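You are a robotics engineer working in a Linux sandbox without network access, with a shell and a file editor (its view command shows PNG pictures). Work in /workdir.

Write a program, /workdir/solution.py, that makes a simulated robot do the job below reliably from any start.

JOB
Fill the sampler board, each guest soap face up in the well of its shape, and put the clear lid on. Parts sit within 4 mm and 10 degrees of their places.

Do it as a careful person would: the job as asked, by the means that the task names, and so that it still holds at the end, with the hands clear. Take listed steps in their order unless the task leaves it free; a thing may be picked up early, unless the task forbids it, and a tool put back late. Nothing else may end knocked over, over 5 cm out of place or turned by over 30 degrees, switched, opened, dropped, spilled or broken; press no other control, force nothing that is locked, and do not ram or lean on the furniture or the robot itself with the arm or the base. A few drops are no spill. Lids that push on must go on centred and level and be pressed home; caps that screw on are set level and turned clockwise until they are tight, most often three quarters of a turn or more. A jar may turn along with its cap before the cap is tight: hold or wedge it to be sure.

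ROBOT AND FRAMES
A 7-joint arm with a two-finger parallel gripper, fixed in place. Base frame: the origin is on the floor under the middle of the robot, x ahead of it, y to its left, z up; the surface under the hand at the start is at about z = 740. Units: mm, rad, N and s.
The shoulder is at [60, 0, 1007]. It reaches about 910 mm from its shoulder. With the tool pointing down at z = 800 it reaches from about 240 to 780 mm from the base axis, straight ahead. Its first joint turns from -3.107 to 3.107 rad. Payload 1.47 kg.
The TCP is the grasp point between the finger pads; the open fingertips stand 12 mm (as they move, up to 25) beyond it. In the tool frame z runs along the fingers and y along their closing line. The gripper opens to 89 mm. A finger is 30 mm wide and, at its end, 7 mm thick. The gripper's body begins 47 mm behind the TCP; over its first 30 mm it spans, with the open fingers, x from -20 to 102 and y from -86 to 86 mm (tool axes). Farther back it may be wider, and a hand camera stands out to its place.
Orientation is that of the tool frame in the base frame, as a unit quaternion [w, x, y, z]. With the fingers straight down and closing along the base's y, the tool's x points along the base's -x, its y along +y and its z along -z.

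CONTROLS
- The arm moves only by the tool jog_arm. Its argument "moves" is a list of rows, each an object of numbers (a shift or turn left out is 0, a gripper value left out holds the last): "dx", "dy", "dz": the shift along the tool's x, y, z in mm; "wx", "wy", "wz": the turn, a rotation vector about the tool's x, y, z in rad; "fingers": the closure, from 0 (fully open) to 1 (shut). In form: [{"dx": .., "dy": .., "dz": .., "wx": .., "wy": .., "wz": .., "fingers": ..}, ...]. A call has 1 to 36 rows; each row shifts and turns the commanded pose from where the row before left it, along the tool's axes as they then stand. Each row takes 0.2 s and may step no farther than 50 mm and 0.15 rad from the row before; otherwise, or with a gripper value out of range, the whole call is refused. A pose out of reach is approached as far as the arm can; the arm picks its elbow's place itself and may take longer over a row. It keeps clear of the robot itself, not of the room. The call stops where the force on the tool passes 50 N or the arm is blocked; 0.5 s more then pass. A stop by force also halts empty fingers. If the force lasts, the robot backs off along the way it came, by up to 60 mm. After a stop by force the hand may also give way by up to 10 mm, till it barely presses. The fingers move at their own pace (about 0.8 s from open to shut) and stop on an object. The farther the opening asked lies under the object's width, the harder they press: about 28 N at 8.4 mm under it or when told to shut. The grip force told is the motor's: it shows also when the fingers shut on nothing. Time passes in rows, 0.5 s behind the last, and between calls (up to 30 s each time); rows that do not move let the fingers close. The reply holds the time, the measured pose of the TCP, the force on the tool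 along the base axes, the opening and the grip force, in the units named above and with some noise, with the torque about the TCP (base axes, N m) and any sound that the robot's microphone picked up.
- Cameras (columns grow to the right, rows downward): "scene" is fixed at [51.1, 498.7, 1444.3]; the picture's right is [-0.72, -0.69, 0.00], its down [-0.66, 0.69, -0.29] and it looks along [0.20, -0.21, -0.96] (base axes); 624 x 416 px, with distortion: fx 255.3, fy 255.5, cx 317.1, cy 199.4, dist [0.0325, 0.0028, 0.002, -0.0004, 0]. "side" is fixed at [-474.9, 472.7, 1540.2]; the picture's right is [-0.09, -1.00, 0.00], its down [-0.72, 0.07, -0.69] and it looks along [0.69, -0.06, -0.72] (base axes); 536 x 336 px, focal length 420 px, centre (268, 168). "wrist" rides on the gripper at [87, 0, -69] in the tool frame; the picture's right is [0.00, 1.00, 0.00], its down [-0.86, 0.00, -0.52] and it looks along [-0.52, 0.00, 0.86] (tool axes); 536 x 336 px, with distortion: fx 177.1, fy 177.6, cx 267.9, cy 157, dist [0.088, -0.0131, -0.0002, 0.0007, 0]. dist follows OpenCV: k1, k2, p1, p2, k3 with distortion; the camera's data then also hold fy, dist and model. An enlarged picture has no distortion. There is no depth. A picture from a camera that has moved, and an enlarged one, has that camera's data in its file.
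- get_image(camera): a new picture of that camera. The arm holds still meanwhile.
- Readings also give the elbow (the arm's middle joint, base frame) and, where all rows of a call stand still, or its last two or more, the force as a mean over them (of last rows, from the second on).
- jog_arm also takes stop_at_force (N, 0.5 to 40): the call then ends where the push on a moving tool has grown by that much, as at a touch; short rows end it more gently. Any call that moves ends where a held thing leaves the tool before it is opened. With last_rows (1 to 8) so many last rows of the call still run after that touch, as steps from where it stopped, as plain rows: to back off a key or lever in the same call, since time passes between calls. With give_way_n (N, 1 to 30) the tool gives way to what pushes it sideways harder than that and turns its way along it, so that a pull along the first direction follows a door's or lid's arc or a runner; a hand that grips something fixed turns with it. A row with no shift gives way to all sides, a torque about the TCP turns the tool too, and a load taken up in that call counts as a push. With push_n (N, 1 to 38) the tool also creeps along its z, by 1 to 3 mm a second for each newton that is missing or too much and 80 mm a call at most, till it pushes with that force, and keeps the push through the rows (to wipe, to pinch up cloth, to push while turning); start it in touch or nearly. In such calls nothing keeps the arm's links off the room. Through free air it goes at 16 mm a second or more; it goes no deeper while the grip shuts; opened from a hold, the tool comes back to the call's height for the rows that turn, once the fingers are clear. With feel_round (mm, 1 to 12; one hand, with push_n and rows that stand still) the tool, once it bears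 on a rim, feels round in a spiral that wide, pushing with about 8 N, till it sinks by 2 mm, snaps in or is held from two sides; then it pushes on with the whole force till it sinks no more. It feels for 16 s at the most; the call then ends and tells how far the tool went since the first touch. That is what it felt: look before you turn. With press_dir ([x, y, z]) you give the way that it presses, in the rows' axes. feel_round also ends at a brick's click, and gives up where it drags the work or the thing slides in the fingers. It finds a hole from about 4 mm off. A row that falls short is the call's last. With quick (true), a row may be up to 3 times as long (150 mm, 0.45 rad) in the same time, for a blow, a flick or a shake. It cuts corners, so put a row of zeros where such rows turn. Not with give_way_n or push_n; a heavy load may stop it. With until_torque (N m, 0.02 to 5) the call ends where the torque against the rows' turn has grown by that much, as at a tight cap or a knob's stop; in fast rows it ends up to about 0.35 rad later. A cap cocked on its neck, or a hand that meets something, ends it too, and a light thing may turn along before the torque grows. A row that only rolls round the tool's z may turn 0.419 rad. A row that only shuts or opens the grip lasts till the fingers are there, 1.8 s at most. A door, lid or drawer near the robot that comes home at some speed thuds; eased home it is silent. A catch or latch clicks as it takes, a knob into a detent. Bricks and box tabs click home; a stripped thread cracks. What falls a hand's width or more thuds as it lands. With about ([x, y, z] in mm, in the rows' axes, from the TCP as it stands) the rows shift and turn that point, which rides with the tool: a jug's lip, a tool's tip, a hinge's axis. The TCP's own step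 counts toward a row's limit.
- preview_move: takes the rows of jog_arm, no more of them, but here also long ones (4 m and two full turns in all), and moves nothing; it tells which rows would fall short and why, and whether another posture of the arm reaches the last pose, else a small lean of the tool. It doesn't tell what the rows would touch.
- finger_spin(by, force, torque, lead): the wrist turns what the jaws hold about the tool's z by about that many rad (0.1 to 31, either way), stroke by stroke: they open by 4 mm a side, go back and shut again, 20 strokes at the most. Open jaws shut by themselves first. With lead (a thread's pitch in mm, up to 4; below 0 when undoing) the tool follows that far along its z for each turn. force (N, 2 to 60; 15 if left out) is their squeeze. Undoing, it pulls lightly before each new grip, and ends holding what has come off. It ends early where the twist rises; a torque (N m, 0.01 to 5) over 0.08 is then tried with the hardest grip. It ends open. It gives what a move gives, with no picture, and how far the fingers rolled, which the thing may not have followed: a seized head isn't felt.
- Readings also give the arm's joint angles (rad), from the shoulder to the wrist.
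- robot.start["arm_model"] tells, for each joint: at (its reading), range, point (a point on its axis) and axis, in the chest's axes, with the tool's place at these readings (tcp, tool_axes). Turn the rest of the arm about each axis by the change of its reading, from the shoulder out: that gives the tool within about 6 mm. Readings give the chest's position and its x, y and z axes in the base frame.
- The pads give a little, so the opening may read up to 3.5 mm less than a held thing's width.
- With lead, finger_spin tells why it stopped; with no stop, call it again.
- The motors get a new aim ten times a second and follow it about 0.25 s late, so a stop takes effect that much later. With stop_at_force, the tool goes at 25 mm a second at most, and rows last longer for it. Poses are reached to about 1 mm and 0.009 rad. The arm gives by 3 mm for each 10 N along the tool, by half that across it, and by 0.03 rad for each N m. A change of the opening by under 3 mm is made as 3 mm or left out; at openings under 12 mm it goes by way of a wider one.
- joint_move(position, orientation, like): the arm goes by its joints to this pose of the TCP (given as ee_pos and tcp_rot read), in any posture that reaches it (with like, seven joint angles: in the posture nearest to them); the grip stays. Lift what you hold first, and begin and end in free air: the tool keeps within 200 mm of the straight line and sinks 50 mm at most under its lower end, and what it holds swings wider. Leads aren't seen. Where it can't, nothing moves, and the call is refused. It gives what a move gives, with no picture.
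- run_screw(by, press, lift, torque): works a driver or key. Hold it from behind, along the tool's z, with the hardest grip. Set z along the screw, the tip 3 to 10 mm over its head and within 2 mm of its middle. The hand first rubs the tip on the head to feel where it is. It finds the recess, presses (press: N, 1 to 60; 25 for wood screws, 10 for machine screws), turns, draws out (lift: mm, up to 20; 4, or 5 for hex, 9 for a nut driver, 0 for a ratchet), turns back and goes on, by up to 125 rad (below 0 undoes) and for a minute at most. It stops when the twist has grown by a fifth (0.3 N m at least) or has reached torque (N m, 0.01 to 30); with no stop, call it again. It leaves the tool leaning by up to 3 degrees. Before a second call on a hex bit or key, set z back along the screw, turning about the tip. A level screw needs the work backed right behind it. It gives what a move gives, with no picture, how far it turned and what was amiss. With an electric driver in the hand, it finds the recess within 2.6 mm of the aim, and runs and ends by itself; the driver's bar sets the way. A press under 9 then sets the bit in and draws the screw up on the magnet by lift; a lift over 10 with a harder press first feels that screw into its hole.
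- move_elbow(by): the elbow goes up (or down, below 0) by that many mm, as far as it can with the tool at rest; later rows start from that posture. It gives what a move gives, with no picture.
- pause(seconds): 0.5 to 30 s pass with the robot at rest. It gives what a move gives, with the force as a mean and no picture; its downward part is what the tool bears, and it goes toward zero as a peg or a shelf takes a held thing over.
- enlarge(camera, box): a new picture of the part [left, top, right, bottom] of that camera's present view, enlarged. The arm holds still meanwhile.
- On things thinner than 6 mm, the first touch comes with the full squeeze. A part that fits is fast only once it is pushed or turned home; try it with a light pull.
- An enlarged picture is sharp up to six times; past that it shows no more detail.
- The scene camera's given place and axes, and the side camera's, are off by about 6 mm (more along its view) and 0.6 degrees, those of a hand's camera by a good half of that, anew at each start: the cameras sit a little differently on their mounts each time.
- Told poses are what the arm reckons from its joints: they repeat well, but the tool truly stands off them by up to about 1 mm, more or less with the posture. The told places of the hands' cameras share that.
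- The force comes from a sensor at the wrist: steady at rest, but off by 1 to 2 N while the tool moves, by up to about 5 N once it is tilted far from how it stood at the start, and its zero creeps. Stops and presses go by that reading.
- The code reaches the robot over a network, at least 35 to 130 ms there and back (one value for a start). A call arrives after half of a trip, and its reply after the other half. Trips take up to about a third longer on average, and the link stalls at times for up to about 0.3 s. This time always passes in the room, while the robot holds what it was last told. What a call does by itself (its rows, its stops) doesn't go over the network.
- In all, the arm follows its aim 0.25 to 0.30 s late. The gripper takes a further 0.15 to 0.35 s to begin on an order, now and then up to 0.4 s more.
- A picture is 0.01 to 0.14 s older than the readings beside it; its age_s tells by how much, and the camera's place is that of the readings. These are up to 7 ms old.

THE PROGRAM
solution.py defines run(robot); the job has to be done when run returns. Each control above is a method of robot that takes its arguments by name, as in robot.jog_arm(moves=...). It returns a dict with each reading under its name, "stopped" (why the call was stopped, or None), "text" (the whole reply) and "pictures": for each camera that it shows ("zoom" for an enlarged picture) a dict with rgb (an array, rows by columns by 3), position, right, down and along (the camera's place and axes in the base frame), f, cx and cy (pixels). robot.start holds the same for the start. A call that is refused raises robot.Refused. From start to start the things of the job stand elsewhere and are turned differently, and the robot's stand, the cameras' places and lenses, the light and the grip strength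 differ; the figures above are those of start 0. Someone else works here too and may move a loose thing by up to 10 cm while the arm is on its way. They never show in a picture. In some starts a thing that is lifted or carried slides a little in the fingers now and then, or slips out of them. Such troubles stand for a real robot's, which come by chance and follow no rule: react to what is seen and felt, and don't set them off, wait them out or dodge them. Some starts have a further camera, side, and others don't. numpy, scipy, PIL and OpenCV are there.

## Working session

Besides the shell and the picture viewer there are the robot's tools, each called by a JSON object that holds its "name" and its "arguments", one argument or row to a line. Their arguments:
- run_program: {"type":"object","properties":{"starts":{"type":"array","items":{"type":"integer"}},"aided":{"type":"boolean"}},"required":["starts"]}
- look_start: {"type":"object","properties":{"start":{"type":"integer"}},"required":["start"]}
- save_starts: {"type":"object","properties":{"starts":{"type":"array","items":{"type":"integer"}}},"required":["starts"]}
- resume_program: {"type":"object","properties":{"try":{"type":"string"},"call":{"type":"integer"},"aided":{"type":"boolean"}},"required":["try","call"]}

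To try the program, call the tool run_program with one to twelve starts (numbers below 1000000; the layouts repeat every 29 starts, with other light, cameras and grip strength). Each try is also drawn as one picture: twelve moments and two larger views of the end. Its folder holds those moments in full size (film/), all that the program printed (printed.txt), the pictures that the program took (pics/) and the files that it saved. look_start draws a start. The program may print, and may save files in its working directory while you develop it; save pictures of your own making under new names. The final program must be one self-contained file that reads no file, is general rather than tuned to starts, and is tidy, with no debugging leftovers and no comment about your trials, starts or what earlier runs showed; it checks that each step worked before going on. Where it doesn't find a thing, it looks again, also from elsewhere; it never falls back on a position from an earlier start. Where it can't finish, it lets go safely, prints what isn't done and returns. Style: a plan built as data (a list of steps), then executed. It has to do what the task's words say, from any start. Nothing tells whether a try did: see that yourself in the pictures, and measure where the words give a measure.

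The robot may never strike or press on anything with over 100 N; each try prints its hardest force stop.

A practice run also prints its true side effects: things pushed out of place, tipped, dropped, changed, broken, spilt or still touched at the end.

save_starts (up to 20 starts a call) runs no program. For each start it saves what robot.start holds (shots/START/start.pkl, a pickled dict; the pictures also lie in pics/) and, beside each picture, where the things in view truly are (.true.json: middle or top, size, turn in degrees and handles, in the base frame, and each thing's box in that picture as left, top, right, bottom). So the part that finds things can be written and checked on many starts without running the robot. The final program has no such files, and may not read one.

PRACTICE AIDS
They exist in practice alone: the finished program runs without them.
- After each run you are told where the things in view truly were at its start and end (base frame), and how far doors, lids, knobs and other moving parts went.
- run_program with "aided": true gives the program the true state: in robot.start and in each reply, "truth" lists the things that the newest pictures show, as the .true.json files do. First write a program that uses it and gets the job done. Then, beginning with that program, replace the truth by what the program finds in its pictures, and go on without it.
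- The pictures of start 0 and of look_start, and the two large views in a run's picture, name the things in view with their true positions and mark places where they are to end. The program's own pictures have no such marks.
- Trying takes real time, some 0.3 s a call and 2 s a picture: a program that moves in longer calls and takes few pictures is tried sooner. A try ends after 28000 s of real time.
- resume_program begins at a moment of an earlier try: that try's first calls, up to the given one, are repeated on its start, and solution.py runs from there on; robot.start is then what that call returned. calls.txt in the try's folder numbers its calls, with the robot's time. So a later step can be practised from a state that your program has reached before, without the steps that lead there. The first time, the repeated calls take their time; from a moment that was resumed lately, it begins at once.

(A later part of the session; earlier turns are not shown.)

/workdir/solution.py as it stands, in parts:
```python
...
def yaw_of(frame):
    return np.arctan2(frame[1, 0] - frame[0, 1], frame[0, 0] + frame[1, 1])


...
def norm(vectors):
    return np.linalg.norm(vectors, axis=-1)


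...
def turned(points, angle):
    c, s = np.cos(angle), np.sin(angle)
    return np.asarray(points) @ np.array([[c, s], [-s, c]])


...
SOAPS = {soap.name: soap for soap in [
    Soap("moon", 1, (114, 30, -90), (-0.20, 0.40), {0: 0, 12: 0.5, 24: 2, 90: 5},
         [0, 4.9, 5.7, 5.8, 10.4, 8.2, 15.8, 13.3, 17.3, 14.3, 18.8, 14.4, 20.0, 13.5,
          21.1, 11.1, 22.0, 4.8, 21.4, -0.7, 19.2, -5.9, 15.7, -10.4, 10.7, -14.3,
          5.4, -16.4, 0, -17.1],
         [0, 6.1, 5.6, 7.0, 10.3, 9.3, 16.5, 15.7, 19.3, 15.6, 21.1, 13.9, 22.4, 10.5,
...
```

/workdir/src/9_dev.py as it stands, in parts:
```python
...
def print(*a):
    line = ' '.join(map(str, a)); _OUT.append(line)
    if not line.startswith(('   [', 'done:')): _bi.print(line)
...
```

{"name": "run_program", "arguments": {
  "starts": [100,101,102,103,104,105,106,107,108,109,110,111]
}}

```text
start 100: the program ran to its end; ended at 365 s after 244 calls; force stops 0; side effects: none; picture: runs/020_start100/film.png
truly, at the start (base frame, mm): sampler board middle [491.0, 19.0, 750.0], turned 4.0 degrees; heart guest soap middle [480.0, 319.0, 752.0], turned 99.0 degrees; star guest soap middle [347.0, -139.0, 752.0], turned -2.0 degrees; hexagon guest soap middle [268.0, -15.0, 752.0], turned 3.0 degrees; oval guest soap middle [454.0, 201.0, 752.0], turned -120.0 degrees; moon guest soap middle [651.0, -111.0, 752.0], turned 64.0 degrees; clover guest soap middle [602.0, 167.0, 752.0], turned -23.0 degrees; drop guest soap middle [252.0, -151.0, 752.0], turned 115.0 degrees; square guest soap middle [402.0, 279.0, 752.0], turned -26.0 degrees; triangle guest soap middle [254.0, 307.0, 752.0], turned -111.0 degrees; diamond guest soap middle [367.0, 453.0, 752.0], turned 8.0 degrees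; clear sampler lid middle [413.0, -356.0, 771.0], turned -175.0 degrees
truly, at the end (base frame, mm): sampler board middle [491.0, 19.0, 750.0], turned 4.0 degrees; heart guest soap middle [376.0, 42.0, 762.0], turned 3.0 degrees; star guest soap middle [432.0, 47.0, 762.0], turned 4.0 degrees; hexagon guest soap middle [490.0, 49.0, 762.0], turned 63.0 degrees; oval guest soap middle [547.0, 53.0, 762.0], turned 3.0 degrees; moon guest soap middle [602.0, 57.0, 762.0], turned 4.0 degrees; clover guest soap middle [380.0, -18.0, 762.0], turned -86.0 degrees; drop guest soap middle [436.0, -13.0, 762.0], turned 4.0 degrees; square guest soap middle [494.0, -10.0, 762.0], turned -87.0 degrees; triangle guest soap middle [555.0, -9.0, 762.0], turned -116.0 degrees; diamond guest soap middle [607.0, -3.0, 762.0], turned 4.0 degrees; clear sampler lid middle [492.0, 19.0, 780.0], turned -176.0 degrees
done: look over the table
done: measure the board
done: seat the moon soap
done: seat the star soap
done: seat the triangle soap
seat the heart soap: the heart slipped out of the fingers
done: seat the heart soap
done: seat the hexagon soap
done: seat the clover soap
done: seat the diamond soap
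seat the square soap: the square is not where it was
done: seat the square soap
done: seat the drop soap
done: seat the oval soap
done: check the wells
done: put the lid on
done: check the lid

start 101: the program ran to its end; ended at 342 s after 225 calls; force stops 0; side effects: none; picture: runs/020_start101/film.png
truly, at the start (base frame, mm): sampler board middle [546.0, 106.0, 750.0], turned -9.0 degrees; heart guest soap middle [481.0, 379.0, 752.0], turned 163.0 degrees; star guest soap middle [437.0, -38.0, 752.0], turned 2.0 degrees; hexagon guest soap middle [282.0, 382.0, 752.0], turned 20.0 degrees; oval guest soap middle [341.0, 469.0, 752.0], turned -36.0 degrees; moon guest soap middle [279.0, 74.0, 752.0], turned -49.0 degrees; clover guest soap middle [296.0, 159.0, 752.0], turned 83.0 degrees; drop guest soap middle [556.0, -69.0, 752.0], turned -13.0 degrees; square guest soap middle [410.0, 334.0, 752.0], turned 11.0 degrees; triangle guest soap middle [546.0, 450.0, 752.0], turned 148.0 degrees; diamond guest soap middle [415.0, 250.0, 752.0], turned -152.0 degrees; clear sampler lid middle [478.0, -327.0, 771.0], turned 118.0 degrees
truly, at the end (base frame, mm): sampler board middle [546.0, 106.0, 750.0], turned -9.0 degrees; heart guest soap middle [439.0, 154.0, 762.0], turned -10.0 degrees; star guest soap middle [495.0, 146.0, 762.0], turned -9.0 degrees; hexagon guest soap middle [552.0, 136.0, 762.0], turned -9.0 degrees; oval guest soap middle [608.0, 128.0, 762.0], turned -9.0 degrees; moon guest soap middle [663.0, 119.0, 762.0], turned -9.0 degrees; clover guest soap middle [429.0, 94.0, 762.0], turned 81.0 degrees; drop guest soap middle [486.0, 85.0, 762.0], turned -9.0 degrees; square guest soap middle [542.0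, 77.0, 762.0], turned -9.0 degrees; triangle guest soap middle [594.0, 66.0, 762.0], turned 111.0 degrees; diamond guest soap middle [655.0, 59.0, 762.0], turned 171.0 degrees; clear sampler lid middle [547.0, 106.0, 780.0], turned 171.0 degrees
done: look over the table
done: measure the board
done: seat the moon soap
done: seat the star soap
done: seat the triangle soap
done: seat the heart soap
done: seat the hexagon soap
done: seat the clover soap
done: seat the diamond soap
done: seat the square soap
done: seat the drop soap
seat the oval soap: the oval slipped out of the fingers
done: seat the oval soap
done: check the wells
done: put the lid on
done: check the lid

start 102: the program ran to its end; ended at 370 s after 230 calls; force stops 0; side effects: none; picture: runs/020_start102/film.png
truly, at the start (base frame, mm): sampler board middle [412.0, 43.0, 750.0], turned -89.0 degrees; heart guest soap middle [526.0, 281.0, 752.0], turned 46.0 degrees; star guest soap middle [540.0, 16.0, 752.0], turned 147.0 degrees; hexagon guest soap middle [608.0, -4.0, 752.0], turned 74.0 degrees; oval guest soap middle [579.0, 192.0, 752.0], turned 149.0 degrees; moon guest soap middle [256.0, -122.0, 752.0], turned 57.0 degrees; clover guest soap middle [440.0, 361.0, 752.0], turned 58.0 degrees; drop guest soap middle [509.0, -177.0, 752.0], turned 171.0 degrees; square guest soap middle [473.0, 476.0, 752.0], turned -62.0 degrees; triangle guest soap middle [327.0, 351.0, 752.0], turned 172.0 degrees; diamond guest soap middle [674.0, 263.0, 752.0], turned 131.0 degrees; clear sampler lid middle [439.0, -386.0, 771.0], turned 6.0 degrees
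truly, at the end (base frame, mm): sampler board middle [412.0, 43.0, 750.0], turned -89.0 degrees; heart guest soap middle [441.0, 156.0, 762.0], turned -89.0 degrees; star guest soap middle [441.0, 99.0, 762.0], turned 127.0 degrees; hexagon guest soap middle [443.0, 43.0, 762.0], turned 91.0 degrees; oval guest soap middle [444.0, -14.0, 762.0], turned 90.0 degrees; moon guest soap middle [443.0, -70.0, 762.0], turned -89.0 degrees; clover guest soap middle [381.0, 157.0, 762.0], turned 91.0 degrees; drop guest soap middle [382.0, 100.0, 762.0], turned -89.0 degrees; square guest soap middle [383.0, 42.0, 762.0], turned -89.0 degrees; triangle guest soap middle [381.0, -19.0, 762.0], turned 151.0 degrees; diamond guest soap middle [384.0, -72.0, 762.0], turned 90.0 degrees; clear sampler lid middle [413.0, 43.0, 780.0], turned 91.0 degrees
done: look over the table
done: measure the board
done: seat the moon soap
done: seat the star soap
seat the triangle soap: the triangle is not where it was
done: seat the triangle soap
done: seat the heart soap
done: seat the hexagon soap
done: seat the clover soap
done: seat the diamond soap
done: seat the square soap
done: seat the drop soap
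done: seat the oval soap
done: check the wells
done: put the lid on
done: check the lid

start 103: the program ran to its end; ended at 399 s after 252 calls; force stops 0; side effects: none; picture: runs/020_start103/film.png
truly, at the start (base frame, mm): sampler board middle [628.0, -7.0, 750.0], turned 18.0 degrees; heart guest soap middle [755.0, 241.0, 752.0], turned -74.0 degrees; star guest soap middle [372.0, 17.0, 752.0], turned 130.0 degrees; hexagon guest soap middle [318.0, 255.0, 752.0], turned -15.0 degrees; oval guest soap middle [457.0, 208.0, 752.0], turned 148.0 degrees; moon guest soap middle [505.0, -172.0, 752.0], turned -42.0 degrees; clover guest soap middle [377.0, 113.0, 752.0], turned -104.0 degrees; drop guest soap middle [372.0, -162.0, 752.0], turned 135.0 degrees; square guest soap middle [475.0, 523.0, 752.0], turned 60.0 degrees; triangle guest soap middle [383.0, 283.0, 752.0], turned -159.0 degrees; diamond guest soap middle [504.0, 360.0, 752.0], turned -35.0 degrees; clear sampler lid middle [530.0, -336.0, 771.0], turned 8.0 degrees
truly, at the end (base frame, mm): sampler board middle [628.0, -8.0, 750.0], turned 18.0 degrees; heart guest soap middle [510.0, -15.0, 762.0], turned 18.0 degrees; star guest soap middle [564.0, 1.0, 762.0], turned 162.0 degrees; hexagon guest soap middle [620.0, 21.0, 762.0], turned -42.0 degrees; oval guest soap middle [673.0, 38.0, 762.0], turned 18.0 degrees; moon guest soap middle [726.0, 56.0, 762.0], turned 18.0 degrees; clover guest soap middle [529.0, -72.0, 762.0], turned -162.0 degrees; drop guest soap middle [582.0, -53.0, 762.0], turned 19.0 degrees; square guest soap middle [638.0, -35.0, 762.0], turned 18.0 degrees; triangle guest soap middle [689.0, -22.0, 762.0], turned 140.0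 degrees; diamond guest soap middle [746.0, 0.0, 762.0], turned -161.0 degrees; clear sampler lid middle [628.0, -8.0, 780.0], turned 18.0 degrees
done: look over the table
done: measure the board
done: seat the moon soap
seat the star soap: the star slipped out of the fingers
done: seat the star soap
seat the triangle soap: the triangle slipped out of the fingers
done: seat the triangle soap
done: seat the heart soap
done: seat the hexagon soap
done: seat the clover soap
seat the diamond soap: the diamond slipped out of the fingers
done: seat the diamond soap
done: seat the square soap
done: seat the drop soap
done: seat the oval soap
done: check the wells
done: put the lid on
done: check the lid

start 104: the program ran to its end; ended at 336 s after 218 calls; force stops 0; side effects: none; picture: runs/020_start104/film.png
truly, at the start (base frame, mm): sampler board middle [530.0, 157.0, 750.0], turned -89.0 degrees; heart guest soap middle [391.0, 450.0, 752.0], turned -32.0 degrees; star guest soap middle [700.0, 45.0, 752.0], turned -19.0 degrees; hexagon guest soap middle [388.0, 253.0, 752.0], turned 76.0 degrees; oval guest soap middle [646.0, 289.0, 752.0], turned 29.0 degrees; moon guest soap middle [376.0, 74.0, 752.0], turned -167.0 degrees; clover guest soap middle [407.0, 530.0, 752.0], turned -48.0 degrees; drop guest soap middle [396.0, -10.0, 752.0], turned 54.0 degrees; square guest soap middle [511.0, 391.0, 752.0], turned -130.0 degrees; triangle guest soap middle [602.0, 623.0, 752.0], turned -16.0 degrees; diamond guest soap middle [655.0, 169.0, 752.0], turned -54.0 degrees; clear sampler lid middle [634.0, -213.0, 771.0], turned -164.0 degrees
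truly, at the end (base frame, mm): sampler board middle [530.0, 157.0, 750.0], turned -89.0 degrees; heart guest soap middle [559.0, 272.0, 762.0], turned -90.0 degrees; star guest soap middle [560.0, 216.0, 762.0], turned -18.0 degrees; hexagon guest soap middle [561.0, 158.0, 762.0], turned 30.0 degrees; oval guest soap middle [562.0, 101.0, 762.0], turned 90.0 degrees; moon guest soap middle [561.0, 45.0, 762.0], turned -90.0 degrees; clover guest soap middle [499.0, 272.0, 762.0], turned -90.0 degrees; drop guest soap middle [500.0, 214.0, 762.0], turned -90.0 degrees; square guest soap middle [501.0, 157.0, 762.0], turned -179.0 degrees; triangle guest soap middle [498.0, 105.0, 762.0], turned 31.0 degrees; diamond guest soap middle [502.0, 43.0, 762.0], turned -91.0 degrees; clear sampler lid middle [531.0, 157.0, 780.0], turned -90.0 degrees
done: look over the table
done: measure the board
done: seat the moon soap
done: seat the star soap
done: seat the triangle soap
done: seat the heart soap
done: seat the hexagon soap
done: seat the clover soap
done: seat the diamond soap
done: seat the square soap
done: seat the drop soap
done: seat the oval soap
done: check the wells
done: put the lid on
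done: check the lid

start 105: the program ran to its end; ended at 331 s after 211 calls; force stops 0; side effects: none; picture: runs/020_start105/film.png
truly, at the start (base frame, mm): sampler board middle [620.0, 132.0, 750.0], turned 38.0 degrees; heart guest soap middle [334.0, 306.0, 752.0], turned 107.0 degrees; star guest soap middle [558.0, -59.0, 752.0], turned -176.0 degrees; hexagon guest soap middle [407.0, 303.0, 752.0], turned -144.0 degrees; oval guest soap middle [516.0, 341.0, 752.0], turned 50.0 degrees; moon guest soap middle [393.0, 15.0, 752.0], turned 26.0 degrees; clover guest soap middle [344.0, 507.0, 752.0], turned -88.0 degrees; drop guest soap middle [357.0, 112.0, 752.0], turned 171.0 degrees; square guest soap middle [585.0, 576.0, 752.0], turned 78.0 degrees; triangle guest soap middle [596.0, 427.0, 752.0], turned -62.0 degrees; diamond guest soap middle [499.0, 594.0, 752.0], turned -132.0 degrees; clear sampler lid middle [405.0, -270.0, 771.0], turned -73.0 degrees
truly, at the end (base frame, mm): sampler board middle [620.0, 132.0, 750.0], turned 38.0 degrees; heart guest soap middle [512.0, 86.0, 762.0], turned 38.0 degrees; star guest soap middle [556.0, 120.0, 762.0], turned -178.0 degrees; hexagon guest soap middle [602.0, 157.0, 762.0], turned 157.0 degrees; oval guest soap middle [647.0, 190.0, 762.0], turned 38.0 degrees; moon guest soap middle [690.0, 225.0, 762.0], turned 38.0 degrees; clover guest soap middle [548.0, 39.0, 762.0], turned -142.0 degrees; drop guest soap middle [593.0, 75.0, 762.0], turned 38.0 degrees; square guest soap middle [638.0, 109.0, 762.0], turned -52.0 degrees; triangle guest soap middle [688.0, 145.0, 762.0], turned -82.0 degrees; diamond guest soap middle [728.0, 180.0, 762.0], turned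 -142.0 degrees; clear sampler lid middle [619.0, 132.0, 780.0], turned -142.0 degrees
done: look over the table
done: measure the board
done: seat the moon soap
done: seat the star soap
done: seat the triangle soap
done: seat the heart soap
done: seat the hexagon soap
done: seat the clover soap
done: seat the diamond soap
done: seat the square soap
done: seat the drop soap
done: seat the oval soap
done: check the wells
done: put the lid on
done: check the lid

start 106: the program ran to its end; ended at 351 s after 237 calls; force stops 0; side effects: none; picture: runs/020_start106/film.png
truly, at the start (base frame, mm): sampler board middle [245.0, 523.0, 750.0], turned -44.0 degrees; heart guest soap middle [158.0, 710.0, 752.0], turned -128.0 degrees; star guest soap middle [381.0, 618.0, 752.0], turned -95.0 degrees; hexagon guest soap middle [83.0, 480.0, 752.0], turned -135.0 degrees; oval guest soap middle [51.0, 797.0, 752.0], turned -126.0 degrees; moon guest soap middle [291.0, 203.0, 752.0], turned 45.0 degrees; clover guest soap middle [123.0, 334.0, 752.0], turned -150.0 degrees; drop guest soap middle [424.0, 344.0, 752.0], turned 4.0 degrees; square guest soap middle [290.0, 725.0, 752.0], turned -101.0 degrees; triangle guest soap middle [163.0, 399.0, 752.0], turned -22.0 degrees; diamond guest soap middle [229.0, 770.0, 752.0], turned -103.0 degrees; clear sampler lid middle [532.0, 235.0, 771.0], turned 42.0 degrees
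truly, at the end (base frame, mm): sampler board middle [245.0, 523.0, 750.0], turned -44.0 degrees; heart guest soap middle [184.0, 624.0, 762.0], turned -45.0 degrees; star guest soap middle [226.0, 585.0, 762.0], turned -116.0 degrees; hexagon guest soap middle [265.0, 545.0, 762.0], turned -164.0 degrees; oval guest soap middle [307.0, 506.0, 762.0], turned 130.0 degrees; moon guest soap middle [347.0, 467.0, 762.0], turned -44.0 degrees; clover guest soap middle [142.0, 582.0, 762.0], turned -134.0 degrees; drop guest soap middle [183.0, 542.0, 762.0], turned -44.0 degrees; square guest soap middle [224.0, 502.0, 762.0], turned -45.0 degrees; triangle guest soap middle [268.0, 466.0, 762.0], turned -44.0 degrees; diamond guest soap middle [305.0, 422.0, 762.0], turned -44.0 degrees; clear sampler lid middle [245.0, 523.0, 780.0], turned 136.0 degrees
done: look over the table
done: measure the board
done: seat the moon soap
seat the star soap: the star slipped out of the fingers
done: seat the star soap
done: seat the triangle soap
done: seat the heart soap
done: seat the hexagon soap
done: seat the clover soap
done: seat the diamond soap
done: seat the square soap
done: seat the drop soap
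done: seat the oval soap
done: check the wells
done: put the lid on
done: check the lid

start 107: the program ran to its end; ended at 424 s after 284 calls; force stops 0; side effects: none; picture: runs/020_start107/film.png
truly, at the start (base frame, mm): sampler board middle [606.0, 60.0, 750.0], turned -179.0 degrees; heart guest soap middle [450.0, 226.0, 752.0], turned -71.0 degrees; star guest soap middle [551.0, -86.0, 752.0], turned -163.0 degrees; hexagon guest soap middle [409.0, 604.0, 752.0], turned -139.0 degrees; oval guest soap middle [777.0, 459.0, 752.0], turned -167.0 degrees; moon guest soap middle [369.0, -27.0, 752.0], turned -35.0 degrees; clover guest soap middle [407.0, 419.0, 752.0], turned -53.0 degrees; drop guest soap middle [359.0, 72.0, 752.0], turned -117.0 degrees; square guest soap middle [534.0, 284.0, 752.0], turned 93.0 degrees; triangle guest soap middle [529.0, 199.0, 752.0], turned 17.0 degrees; diamond guest soap middle [648.0, 227.0, 752.0], turned -8.0 degrees; clear sampler lid middle [554.0, -211.0, 771.0], turned -7.0 degrees
truly, at the end (base frame, mm): sampler board middle [607.0, 60.0, 750.0], turned -179.0 degrees; heart guest soap middle [721.0, 31.0, 762.0], turned -179.0 degrees; star guest soap middle [664.0, 29.0, 762.0], turned -180.0 degrees; hexagon guest soap middle [608.0, 30.0, 762.0], turned -179.0 degrees; oval guest soap middle [550.0, 30.0, 762.0], turned 0.0 degrees; moon guest soap middle [494.0, 30.0, 762.0], turned -179.0 degrees; clover guest soap middle [720.0, 91.0, 762.0], turned -89.0 degrees; drop guest soap middle [663.0, 89.0, 762.0], turned -179.0 degrees; square guest soap middle [607.0, 90.0, 762.0], turned 90.0 degrees; triangle guest soap middle [545.0, 93.0, 762.0], turned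 60.0 degrees; diamond guest soap middle [493.0, 89.0, 762.0], turned 1.0 degrees; clear sampler lid middle [606.0, 60.0, 780.0], turned -179.0 degrees
done: look over the table
done: measure the board
done: seat the moon soap
done: seat the star soap
done: seat the triangle soap
seat the heart soap: the heart slipped out of the fingers
seat the heart soap: the heart slipped out of the fingers
done: seat the heart soap
done: seat the hexagon soap
seat the clover soap: the clover is not where it was
done: seat the clover soap
done: seat the diamond soap
seat the square soap: the square slipped out of the fingers
done: seat the square soap
seat the drop soap: the drop slipped out of the fingers
done: seat the drop soap
done: seat the oval soap
done: check the wells
done: put the lid on
done: check the lid

start 108: the program ran to its end; ended at 395 s after 254 calls; force stops 0; side effects: none; picture: runs/020_start108/film.png
truly, at the start (base frame, mm): sampler board middle [501.0, 471.0, 750.0], turned 135.0 degrees; heart guest soap middle [83.0, 490.0, 752.0], turned 37.0 degrees; star guest soap middle [418.0, 329.0, 752.0], turned 132.0 degrees; hexagon guest soap middle [312.0, 713.0, 752.0], turned 15.0 degrees; oval guest soap middle [59.0, 574.0, 752.0], turned -12.0 degrees; moon guest soap middle [317.0, 342.0, 752.0], turned 143.0 degrees; clover guest soap middle [17.0, 647.0, 752.0], turned -82.0 degrees; drop guest soap middle [360.0, 146.0, 752.0], turned 64.0 degrees; square guest soap middle [213.0, 721.0, 752.0], turned -114.0 degrees; triangle guest soap middle [313.0, 449.0, 752.0], turned 168.0 degrees; diamond guest soap middle [193.0, 332.0, 752.0], turned -129.0 degrees; clear sampler lid middle [625.0, 141.0, 771.0],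 turned -145.0 degrees
truly, at the end (base frame, mm): sampler board middle [501.0, 471.0, 750.0], turned 136.0 degrees; heart guest soap middle [562.0, 371.0, 762.0], turned 135.0 degrees; star guest soap middle [520.0, 409.0, 762.0], turned 136.0 degrees; hexagon guest soap middle [481.0, 451.0, 762.0], turned 16.0 degrees; oval guest soap middle [440.0, 491.0, 762.0], turned -44.0 degrees; moon guest soap middle [400.0, 529.0, 762.0], turned 136.0 degrees; clover guest soap middle [605.0, 413.0, 762.0], turned -135.0 degrees; drop guest soap middle [563.0, 452.0, 762.0], turned 135.0 degrees; square guest soap middle [523.0, 493.0, 762.0], turned -136.0 degrees; triangle guest soap middle [479.0, 530.0, 762.0], turned 136.0 degrees; diamond guest soap middle [441.0, 573.0, 762.0], turned 135.0 degrees; clear sampler lid middle [502.0, 471.0, 780.0], turned -44.0 degrees
done: look over the table
done: measure the board
done: seat the moon soap
done: seat the star soap
done: seat the triangle soap
done: seat the heart soap
done: seat the hexagon soap
done: seat the clover soap
done: seat the diamond soap
seat the square soap: the square slipped out of the fingers
done: seat the square soap
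seat the drop soap: the drop slipped out of the fingers
done: seat the drop soap
done: seat the oval soap
done: check the wells
put the lid on: the lid slipped out of the fingers
done: put the lid on
done: check the lid

start 109: the program ran to its end; ended at 376 s after 244 calls; force stops 0; side effects: none; picture: runs/020_start109/film.png
truly, at the start (base frame, mm): sampler board middle [438.0, 50.0, 750.0], turned -90.0 degrees; heart guest soap middle [272.0, 372.0, 752.0], turned -95.0 degrees; star guest soap middle [550.0, 61.0, 752.0], turned -138.0 degrees; hexagon guest soap middle [481.0, 327.0, 752.0], turned -172.0 degrees; oval guest soap middle [344.0, 396.0, 752.0], turned 10.0 degrees; moon guest soap middle [403.0, -162.0, 752.0], turned 48.0 degrees; clover guest soap middle [619.0, 222.0, 752.0], turned -118.0 degrees; drop guest soap middle [264.0, 54.0, 752.0], turned 132.0 degrees; square guest soap middle [541.0, 542.0, 752.0], turned -60.0 degrees; triangle guest soap middle [308.0, 209.0, 752.0], turned 34.0 degrees; diamond guest soap middle [562.0, 358.0, 752.0], turned 152.0 degrees; clear sampler lid middle [390.0, -401.0, 771.0], turned 178.0 degrees
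truly, at the end (base frame, mm): sampler board middle [438.0, 50.0, 750.0], turned -90.0 degrees; heart guest soap middle [468.0, 164.0, 762.0], turned -89.0 degrees; star guest soap middle [469.0, 106.0, 762.0], turned -161.0 degrees; hexagon guest soap middle [469.0, 50.0, 762.0], turned 150.0 degrees; oval guest soap middle [469.0, -6.0, 762.0], turned -90.0 degrees; moon guest soap middle [469.0, -62.0, 762.0], turned -90.0 degrees; clover guest soap middle [408.0, 165.0, 762.0], turned -90.0 degrees; drop guest soap middle [409.0, 107.0, 762.0], turned -90.0 degrees; square guest soap middle [408.0, 50.0, 762.0], turned -90.0 degrees; triangle guest soap middle [406.0, -2.0, 762.0], turned 30.0 degrees; diamond guest soap middle [409.0, -64.0, 762.0], turned 89.0 degrees; clear sampler lid middle [438.0, 51.0, 780.0], turned -90.0 degrees
done: look over the table
done: measure the board
done: seat the moon soap
done: seat the star soap
done: seat the triangle soap
done: seat the heart soap
done: seat the hexagon soap
done: seat the clover soap
done: seat the diamond soap
seat the square soap: the square slipped out of the fingers
done: seat the square soap
seat the drop soap: the drop slipped out of the fingers
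done: seat the drop soap
done: seat the oval soap
done: check the wells
done: put the lid on
done: check the lid

start 110: the program ran to its end; ended at 363 s after 253 calls; force stops 0; side effects: none; picture: runs/020_start110/film.png
truly, at the start (base frame, mm): sampler board middle [509.0, 162.0, 750.0], turned -91.0 degrees; heart guest soap middle [340.0, 298.0, 752.0], turned 171.0 degrees; star guest soap middle [633.0, 167.0, 752.0], turned 157.0 degrees; hexagon guest soap middle [538.0, 510.0, 752.0], turned -114.0 degrees; oval guest soap middle [620.0, 478.0, 752.0], turned 127.0 degrees; moon guest soap middle [390.0, -203.0, 752.0], turned -73.0 degrees; clover guest soap middle [487.0, 361.0, 752.0], turned -82.0 degrees; drop guest soap middle [628.0, 234.0, 752.0], turned -10.0 degrees; square guest soap middle [467.0, 574.0, 752.0], turned -147.0 degrees; triangle guest soap middle [393.0, 397.0, 752.0], turned -92.0 degrees; diamond guest soap middle [740.0, 252.0, 752.0], turned -21.0 degrees; clear sampler lid middle [619.0, -212.0, 771.0], turned 118.0 degrees
truly, at the end (base frame, mm): sampler board middle [509.0, 162.0, 750.0], turned -91.0 degrees; heart guest soap middle [542.0, 276.0, 762.0], turned -92.0 degrees; star guest soap middle [541.0, 217.0, 762.0], turned -164.0 degrees; hexagon guest soap middle [540.0, 162.0, 762.0], turned -152.0 degrees; oval guest soap middle [539.0, 104.0, 762.0], turned 89.0 degrees; moon guest soap middle [537.0, 49.0, 762.0], turned -91.0 degrees; clover guest soap middle [482.0, 277.0, 762.0], turned -92.0 degrees; drop guest soap middle [481.0, 220.0, 762.0], turned -92.0 degrees; square guest soap middle [480.0, 164.0, 762.0], turned 89.0 degrees; triangle guest soap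 middle [483.0, 106.0, 762.0], turned -92.0 degrees; diamond guest soap middle [476.0, 48.0, 762.0], turned -91.0 degrees; clear sampler lid middle [510.0, 162.0, 780.0], turned 89.0 degrees
done: look over the table
done: measure the board
done: seat the moon soap
done: seat the star soap
done: seat the triangle soap
seat the heart soap: the fingers got no hold of the heart
done: seat the heart soap
done: seat the hexagon soap
done: seat the clover soap
done: seat the diamond soap
seat the square soap: the square slipped out of the fingers
done: seat the square soap
done: seat the drop soap
done: seat the oval soap
done: check the wells
done: put the lid on
done: check the lid

start 111: the program ran to its end; ended at 351 s after 216 calls; force stops 0; side effects: none; picture: runs/020_start111/film.png
truly, at the start (base frame, mm): sampler board middle [611.0, 93.0, 750.0], turned -179.0 degrees; heart guest soap middle [434.0, 393.0, 752.0], turned 83.0 degrees; star guest soap middle [282.0, 176.0, 752.0], turned 18.0 degrees; hexagon guest soap middle [379.0, 217.0, 752.0], turned -41.0 degrees; oval guest soap middle [515.0, 229.0, 752.0], turned 57.0 degrees; moon guest soap middle [312.0, 112.0, 752.0], turned 84.0 degrees; clover guest soap middle [335.0, 418.0, 752.0], turned 53.0 degrees; drop guest soap middle [389.0, -97.0, 752.0], turned 99.0 degrees; square guest soap middle [636.0, 559.0, 752.0], turned -142.0 degrees; triangle guest soap middle [426.0, 292.0, 752.0], turned -21.0 degrees; diamond guest soap middle [306.0, 543.0, 752.0], turned -32.0 degrees; clear sampler lid middle [449.0, -297.0, 771.0], turned -155.0 degrees
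truly, at the end (base frame, mm): sampler board middle [610.0, 93.0, 750.0], turned -179.0 degrees; heart guest soap middle [724.0, 65.0, 762.0], turned -178.0 degrees; star guest soap middle [669.0, 65.0, 762.0], turned -35.0 degrees; hexagon guest soap middle [611.0, 63.0, 762.0], turned -59.0 degrees; oval guest soap middle [554.0, 63.0, 762.0], turned -179.0 degrees; moon guest soap middle [497.0, 62.0, 762.0], turned -179.0 degrees; clover guest soap middle [724.0, 125.0, 762.0], turned 1.0 degrees; drop guest soap middle [667.0, 123.0, 762.0], turned -180.0 degrees; square guest soap middle [610.0, 124.0, 762.0], turned -89.0 degrees; triangle guest soap middle [557.0, 126.0, 762.0], turned -60.0 degrees; diamond guest soap middle [495.0, 122.0, 762.0], turned 0.0 degrees; clear sampler lid middle [609.0, 93.0, 780.0], turned 1.0 degrees
done: look over the table
done: measure the board
done: seat the moon soap
done: seat the star soap
done: seat the triangle soap
done: seat the heart soap
done: seat the hexagon soap
done: seat the clover soap
done: seat the diamond soap
done: seat the square soap
done: seat the drop soap
done: seat the oval soap
done: check the wells
done: put the lid on
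done: check the lid
```

```bash
cd /workdir && ls runs/020_start100 runs/020_start100/film | head -40; head -c 1500 runs/020_start100/calls.txt; echo; cat src/9_dev.py
```

```text
runs/020_start100:
calls.txt
film
film.png
pics
printed.txt
solution.py

runs/020_start100/film:
00_0s.png
01_21s.png
02_47s.png
03_65s.png
04_85s.png
05_112s.png
06_137s.png
07_175s.png
08_209s.png
09_247s.png
10_313s.png
11_365s.png
1 8.6 s jog_arm
2 8.6 s get_image
3 10.7 s jog_arm
4 10.8 s enlarge
5 14.2 s jog_arm
6 14.2 s enlarge
7 16.2 s jog_arm
8 16.2 s enlarge
9 21.4 s jog_arm
10 21.6 s enlarge
11 23.7 s jog_arm
12 23.8 s enlarge
13 26.2 s jog_arm
14 26.2 s get_image
15 26.7 s enlarge
16 33.3 s jog_arm
17 33.4 s enlarge
18 35.5 s jog_arm
19 37.8 s jog_arm
20 37.9 s enlarge
21 41.2 s jog_arm
22 41.2 s enlarge
23 41.3 s get_image
24 44.3 s jog_arm
25 44.4 s enlarge
26 47.3 s jog_arm
27 49.1 s jog_arm
28 51.3 s jog_arm
29 51.4 s enlarge
30 54.3 s jog_arm
31 54.3 s get_image
32 54.7 s enlarge
33 57.6 s jog_arm
34 57.8 s enlarge
35 59.8 s jog_arm
36 61.9 s jog_arm
37 61.9 s enlarge
38 64.8 s jog_arm
39 64.8 s enlarge
40 64.9 s get_image
41 68.1 s jog_arm
42 68.2 s enlarge
43 71.5 s jog_arm
44 73.3 s jog_arm
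45 75.5 s jog_arm
46 75.6 s enlarge
47 79.5 s jog_arm
48 79.5 s get_image
49 79.9 s enlarge
50 83.2 s jog_arm
51 83.2 s enlarge
52 85.3 s jog_arm
53 87.3 s jog_arm
54 87.4 s enlarge
55 91.5 s jog_arm
56 91.6 s enlarge
57 91.7 s get_image
58 94.7 s jog_arm
59 94.8 s enlarge
60 96.9 s jog_arm
61 98.3 s jog_arm
62 99.7 s jog_arm
63 101.3 s jog_arm
64 101.4 s enlarge
65 101.5 s get_image
66 104.7 s jog_arm
67 104.8 s enlarge
68 108.1 s jog_arm
69 109.9 s jog_arm
70 112.2 s jog_arm
71 112.2 s enlarge
72 116.2 s jog_arm
73 116.2 s get_image
74 116.7 s enlarge
75 119.3 s jog_arm
76 119.3 s enlarge
77 121.6 s jog_arm
78 123.6 s jog_arm
79 123.6 s enlarge
80 125.5 s jog_arm
81 126.9 s jog_arm
82 127.9 s jog_a


# ======== DEV ========
import pickle as _pk, time as _tm, traceback as _tb, sys as _sys, os as _os
np.set_printoptions(precision=2, suppress=True, linewidth=200)
import builtins as _bi
_OUT = []
def print(*a):
    line = ' '.join(map(str, a)); _OUT.append(line)
    if not line.startswith(('   [', 'done:')): _bi.print(line)
_LOG = []; _N = [0]; _P = [0]; _T = [0.0]
class _Proxy:
    def __init__(s, r): s._r = r; s.start = r.start; s.Refused = r.Refused
    def __getattr__(s, n):
        def f(**k):
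            r = getattr(s._r, n)(**k); _N[0] += 1
            _LOG.append((n, k, {a: b for a, b in r.items() if a != 'text'}))
            if r.get('stopped'): print('   [%d] stop: %s' % (_N[0], r['stopped'][:90]), r.get('force'), r.get('opening'))
            if 'sound' in r.get('text', '') or 'thud' in r.get('text', ''): print('   [%d] SOUND' % _N[0], [l for l in r['text'].split('\n') if 'sound' in l or 'thud' in l])
            if r.get('pictures'): _P[0] += 1
            return r
        return f
def _d(a, b): return difference(a, b) * [1, 1, 1, 1e3, 1e3, 1e3]
_DESC = {}
def _describe(name):
    f0 = globals()[name]
    def f(view, *a, **k):
        t = f0(view, *a, **k)
        t.contour._desc = (name, view._id, [x.name if isinstance(x, Soap) else set(x) if isinstance(x, set) else x for x in a], k)
        return t
    globals()[name] = f
for _n in ('outline_target', 'panel_target', 'board_target', 'lid_target'): _describe(_n)
_fit0 = fit
def fit(targets, guess, spread, reach, axes=np.eye(4)):
    r = _fit0(targets, guess, spread, reach, axes)
    nm = _sys._getframe(1).f_code.co_name
    if not nm.startswith('<') and not nm.startswith('fit_') and nm != 'panel_evidence':
        print('   [%d] fit %-14s q %.2f n %3d' % (_N[0], nm, r.quality, r.count), _d(r.frame, guess))
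    if nm != '<genexpr>' or _sys._getframe(2).f_code.co_name != 'best_fit' or True:
        _LOG.append(('fit', nm, dict(call=_N[0], guess=guess, frame=r.frame, quality=r.quality, spread=spread, reach=reach, axes=axes, desc=[t.contour._desc for t in targets])))
    return r
_view0 = Scene.view
def _view(self, camera, picture):
    v = _view0(self, camera, picture); v._id = len(_LOG) - 1
    _LOG.append(('view', camera, dict(id=v._id, tint=v.table_tint, correction=self.correction, opening=v.opening, aim=self.arm.aim, tool=self.arm.tool, vtool=v.tool,
        board=getattr(self, 'board', None), lid=getattr(self, 'lid', None), filled=set(getattr(self, 'filled', ())), table_z=getattr(self, 'table_z', 0))))
    return v
Scene.view = _view
_move0 = Arm.move
def _move(self, *stops, **how):
    r = _move0(self, *stops, **how)
    _LOG.append(('move', how, dict(target=stops[-1], tool=self.tool, arrived=r)))
    if not r: print('   [%d] short' % _N[0], _d(self.tool, stops[-1]))
    return r
Arm.move = _move
def _trace(cls, name, show):
    f0 = getattr(cls, name) if cls else globals()[name]
    def f(*a, **k):
        c0 = _tm.process_time(); r = f0(*a, **k); c = _tm.process_time() - c0
        print('   [%d] %s' % (_N[0], name), show(r, *a), '(%.1f s)' % c if c > 2 else ''); return r
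    setattr(cls, name, f) if cls else globals().__setitem__(name, f)
def _fr(f): return '%s yaw %.0f tilt %.0f' % (f[:3, 3], np.degrees(yaw_of(f)), np.degrees(tilt_of(f)))
_trace(None, 'solve_mount', lambda r, *a: (_d(r[0], np.eye(4)), r[1][:3, 3], round(np.degrees(yaw_of(r[1])), 2), round(r[2], 2)))
_trace(Job, 'pick', lambda r, j, s, f, g: (s.name, f[:3, 3], 'tilt %.2f width %.1f opening %.1f roll %.2f twist %.2f' % (np.pi - tilt_of(f @ g.tool), g.width, j.arm.opening, j.arm.wrist_roll, j.arm.twist), _d(j.hold.in_hand, inverse(g.tool))))
_trace(Planner, 'best_move', lambda r, p, f, s: 'cost %.1f %s' % (r.cost, 'direct' if r.stop is None else 'stop ' + _fr(r.stop)))
_trace(Arm, 'untwist', lambda r, a, t: 'twist %.2f roll %.2f' % (a.twist, a.wrist_roll))
_trace(None, 'fit_held_soap', lambda r, v, s, g: 'q %.2f n %d %s' % (r.quality, r.count, _d(inverse(v.tool) @ r.frame, inverse(v.tool) @ g)))
_trace(None, 'fit_held_lid', lambda r, v, g: 'q %.2f n %d %s' % (r.quality, r.count, _d(inverse(v[0].tool) @ r.frame, inverse(v[0].tool) @ g)))
_trace(None, 'fit_standing_soap', lambda r, v, s, n, w: '%s q %.2f n %d face %.2f %s' % (s.name, r.quality, r.count, face_likeness(v, s, r.frame), r.frame[:3, 3] - n))
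_trace(None, 'fit_soap_again', lambda r, v, s, g: 'q %.2f n %d %s' % (r.quality, r.count, _d(r.frame, g)))
_trace(None, 'fit_fallen_soap', lambda r, v, s, n: '%s q %.2f n %d %s' % (s.name, r.quality, r.count, _fr(r.frame)))
_trace(None, 'fit_fallen_lid', lambda r, v, g: 'q %.2f n %d %s' % (r.quality, r.count, _fr(r.frame)))
_trace(None, 'panel_evidence', lambda r, *a: '%.1f' % r)
_trace(None, 'colour_area', lambda r, *a: '%.0f' % r)
_misfit0 = misfit
def misfit(p, a, b):
    r = _misfit0(p, a, b)
    if _sys._getframe(1).f_code.co_name in ('align', 'hover_over'): print('   [%d] misfit %.2f' % (_N[0], r), _d(a, b))
    return r
_run0 = run
def run(robot):
    t0 = _tm.time(); c0 = _tm.process_time()
    try:
        _run0(_Proxy(robot))
    except Exception:
        print(_tb.format_exc())
    print('calls', _N[0], 'pics', _P[0], 'real %.0f cpu %.0f' % (_tm.time() - t0, _tm.process_time() - c0))
    open('dev.txt', 'w').write('\n'.join(_OUT) + '\n')
    _pk.dump((robot.start, _LOG), open('log.pkl', 'wb'))
```

View /workdir/runs/020_start106/film.png

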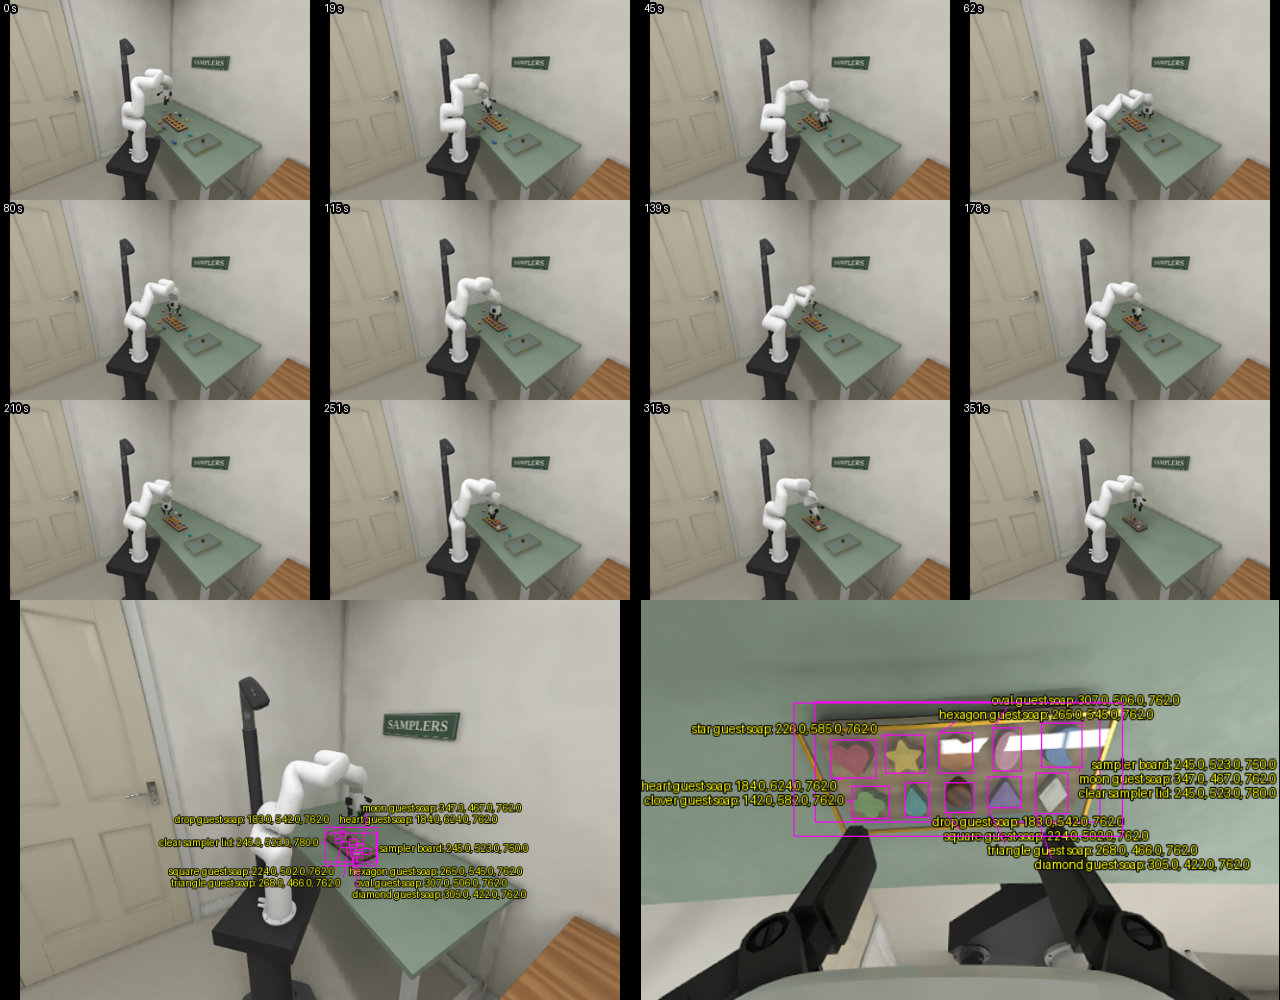

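```bash
cd /workdir && cat runs/020_start106/printed.txt | head -30; ls runs/020_start106/pics | head; ls runs | tail -15; ls dev
```

```text
done: look over the table
done: measure the board
done: seat the moon soap
seat the star soap: the star slipped out of the fingers
done: seat the star soap
done: seat the triangle soap
done: seat the heart soap
done: seat the hexagon soap
done: seat the clover soap
done: seat the diamond soap
done: seat the square soap
done: seat the drop soap
done: seat the oval soap
done: check the wells
done: put the lid on
done: check the lid
000_scene.json
000_scene.png
000_side.json
000_side.png
000_wrist.json
000_wrist.png
003_wrist.json
003_wrist.png
005_zoom.json
005_zoom.png
019_start55
019_start56
019_start57
020_start100
020_start101
020_start102
020_start103
020_start104
020_start105
020_start106
020_start107
020_start108
020_start109
020_start110
020_start111
S.py
_sol.py
ba.pkl
ba.py
ba2.py
base.py
brief.sh
cal14.pkl
calls.py
col.py
draw.py
ex.py
gather.py
geo.py
mont.py
outl.pkl
rp.py
samples.py
t.py
t1.py
t10.py
t11.py
t12.py
t13.py
t14.py
t15.py
t16.pkl
t16.py
t17.pkl
t17.py
t18.py
t19.py
t2.py
t3.py
t4.py
t5.py
t6.py
t7.py
t8.py
t9.py
t_board.py
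t_cal.py
t_coarse.py
t_lid.py
t_lid2.py
t_plan.py
t_soap.py
t_soap2.py
t_survey.py
t_table.py
tab.pkl
tab.py
```

```bash
cd /workdir && cat > dev/measure020.py <<'EOF'
import sys; sys.path.insert(0,'/workdir')
import numpy as np, solution as S
names="heart star hexagon oval moon clover drop square triangle diamond".split()
# board, ten soaps, lid: x y turn, as told at the end of each try (all soaps z 762, lid z 780)
E={100:"491 19 4|376 42 3|432 47 4|490 49 63|547 53 3|602 57 4|380 -18 -86|436 -13 4|494 -10 -87|555 -9 -116|607 -3 4|492 19 -176",
101:"546 106 -9|439 154 -10|495 146 -9|552 136 -9|608 128 -9|663 119 -9|429 94 81|486 85 -9|542 77 -9|594 66 111|655 59 171|547 106 171",
102:"412 43 -89|441 156 -89|441 99 127|443 43 91|444 -14 90|443 -70 -89|381 157 91|382 100 -89|383 42 -89|381 -19 151|384 -72 90|413 43 91",
103:"628 -8 18|510 -15 18|564 1 162|620 21 -42|673 38 18|726 56 18|529 -72 -162|582 -53 19|638 -35 18|689 -22 140|746 0 -161|628 -8 18",
104:"530 157 -89|559 272 -90|560 216 -18|561 158 30|562 101 90|561 45 -90|499 272 -90|500 214 -90|501 157 -179|498 105 31|502 43 -91|531 157 -90",
105:"620 132 38|512 86 38|556 120 -178|602 157 157|647 190 38|690 225 38|548 39 -142|593 75 38|638 109 -52|688 145 -82|728 180 -142|619 132 -142",
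106:"245 523 -44|184 624 -45|226 585 -116|265 545 -164|307 506 130|347 467 -44|142 582 -134|183 542 -44|224 502 -45|268 466 -44|305 422 -44|245 523 136",
107:"607 60 -179|721 31 -179|664 29 -180|608 30 -179|550 30 0|494 30 -179|720 91 -89|663 89 -179|607 90 90|545 93 60|493 89 1|606 60 -179",
108:"501 471 136|562 371 135|520 409 136|481 451 16|440 491 -44|400 529 136|605 413 -135|563 452 135|523 493 -136|479 530 136|441 573 135|502 471 -44",
109:"438 50 -90|468 164 -89|469 106 -161|469 50 150|469 -6 -90|469 -62 -90|408 165 -90|409 107 -90|408 50 -90|406 -2 30|409 -64 89|438 51 -90",
110:"509 162 -91|542 276 -92|541 217 -164|540 162 -152|539 104 89|537 49 -91|482 277 -92|481 220 -92|480 164 89|483 106 -92|476 48 -91|510 162 89",
111:"610 93 -179|724 65 -178|669 65 -35|611 63 -59|554 63 -179|497 62 -179|724 125 1|667 123 -180|610 124 -89|557 126 -60|495 122 0|609 93 1"}
for s,t in E.items():
    r=[np.array(p.split(),float) for p in t.split('|')]; b=r[0]; by=np.radians(b[2]); out=[]
    for n,p in zip(names,r[1:]):
        so=S.SOAPS[n]; wy=S.yaw_of(so.seat)
        o=S.turned(so.outline,wy); mid=(o.min(0)+o.max(0))/2       # the told middle is that of the soap's own box
        origin=p[:2]-S.turned(mid,np.radians(p[2]))
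        d=np.linalg.norm(origin-(b[:2]+S.turned(so.seat[:2,3],by)))
        per=360/so.order; a=abs((p[2]-b[2]+per/2)%per-per/2); out.append((d,a,n))
    l=r[-1]
    print(s,'worst shift %.1f mm (%s), worst turn %.0f deg (%s); lid %.1f mm %.0f deg'%(max(out)[0],max(out)[2],max(o[1] for o in out),max(out,key=lambda o:o[1])[2],np.linalg.norm(l[:2]-b[:2]),abs((l[2]-b[2]+90)%180-90)))
EOF
python3 dev/measure020.py; grep -c slipped runs/020_*/printed.txt; cat runs/020_*/printed.txt | grep -c slipped; grep -l "NOT DONE" runs/020_*/printed.txt; for r in 017 018 019; do grep -H "slipped\|no hold\|not where" runs/${r}_*/printed.txt; done; cmp solution.py runs/020_start100/solution.py && echo same
```

```text
100 worst shift 1.5 mm (heart), worst turn 1 deg (heart); lid 1.0 mm 0 deg
101 worst shift 1.6 mm (oval), worst turn 1 deg (heart); lid 1.0 mm 0 deg
102 worst shift 2.0 mm (heart), worst turn 1 deg (oval); lid 1.0 mm 0 deg
103 worst shift 1.7 mm (square), worst turn 2 deg (triangle); lid 0.0 mm 0 deg
104 worst shift 1.8 mm (clover), worst turn 2 deg (diamond); lid 1.0 mm 1 deg
105 worst shift 1.5 mm (diamond), worst turn 1 deg (hexagon); lid 1.0 mm 0 deg
106 worst shift 1.6 mm (star), worst turn 6 deg (oval); lid 0.0 mm 0 deg
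107 worst shift 2.2 mm (moon), worst turn 1 deg (star); lid 1.0 mm 0 deg
108 worst shift 2.2 mm (oval), worst turn 2 deg (square); lid 1.0 mm 0 deg
109 worst shift 1.4 mm (oval), worst turn 1 deg (heart); lid 1.0 mm 0 deg
110 worst shift 1.8 mm (square), worst turn 1 deg (heart); lid 1.0 mm 0 deg
111 worst shift 1.6 mm (triangle), worst turn 1 deg (heart); lid 1.0 mm 0 deg
runs/020_start100/printed.txt:1
runs/020_start101/printed.txt:1
runs/020_start102/printed.txt:0
runs/020_start103/printed.txt:3
runs/020_start104/printed.txt:0
runs/020_start105/printed.txt:0
runs/020_start106/printed.txt:1
runs/020_start107/printed.txt:4
runs/020_start108/printed.txt:3
runs/020_start109/printed.txt:2
runs/020_start110/printed.txt:1
runs/020_start111/printed.txt:0
16
runs/017_start29/printed.txt:seat the moon soap: the moon is not where it was
runs/017_start32/printed.txt:seat the moon soap: the moon slipped out of the fingers
runs/017_start34/printed.txt:seat the drop soap: the drop slipped out of the fingers
runs/017_start34/printed.txt:seat the drop soap: the drop slipped out of the fingers
runs/017_start37/printed.txt:seat the clover soap: the clover is not where it was
runs/018_start42/printed.txt:seat the drop soap: the drop is not where it was
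runs/018_start42/printed.txt:put the lid on: the lid slipped out of the fingers
runs/018_start46/printed.txt:seat the drop soap: the drop is not where it was
runs/018_start48/printed.txt:seat the moon soap: the moon is not where it was
runs/018_start48/printed.txt:seat the clover soap: the clover slipped out of the fingers
runs/019_start52/printed.txt:seat the star soap: the star is not where it was
runs/019_start55/printed.txt:seat the triangle soap: the triangle is not where it was
runs/019_start56/printed.txt:seat the star soap: the star is not where it was
runs/019_start57/printed.txt:seat the moon soap: the moon slipped out of the fingers
same
```

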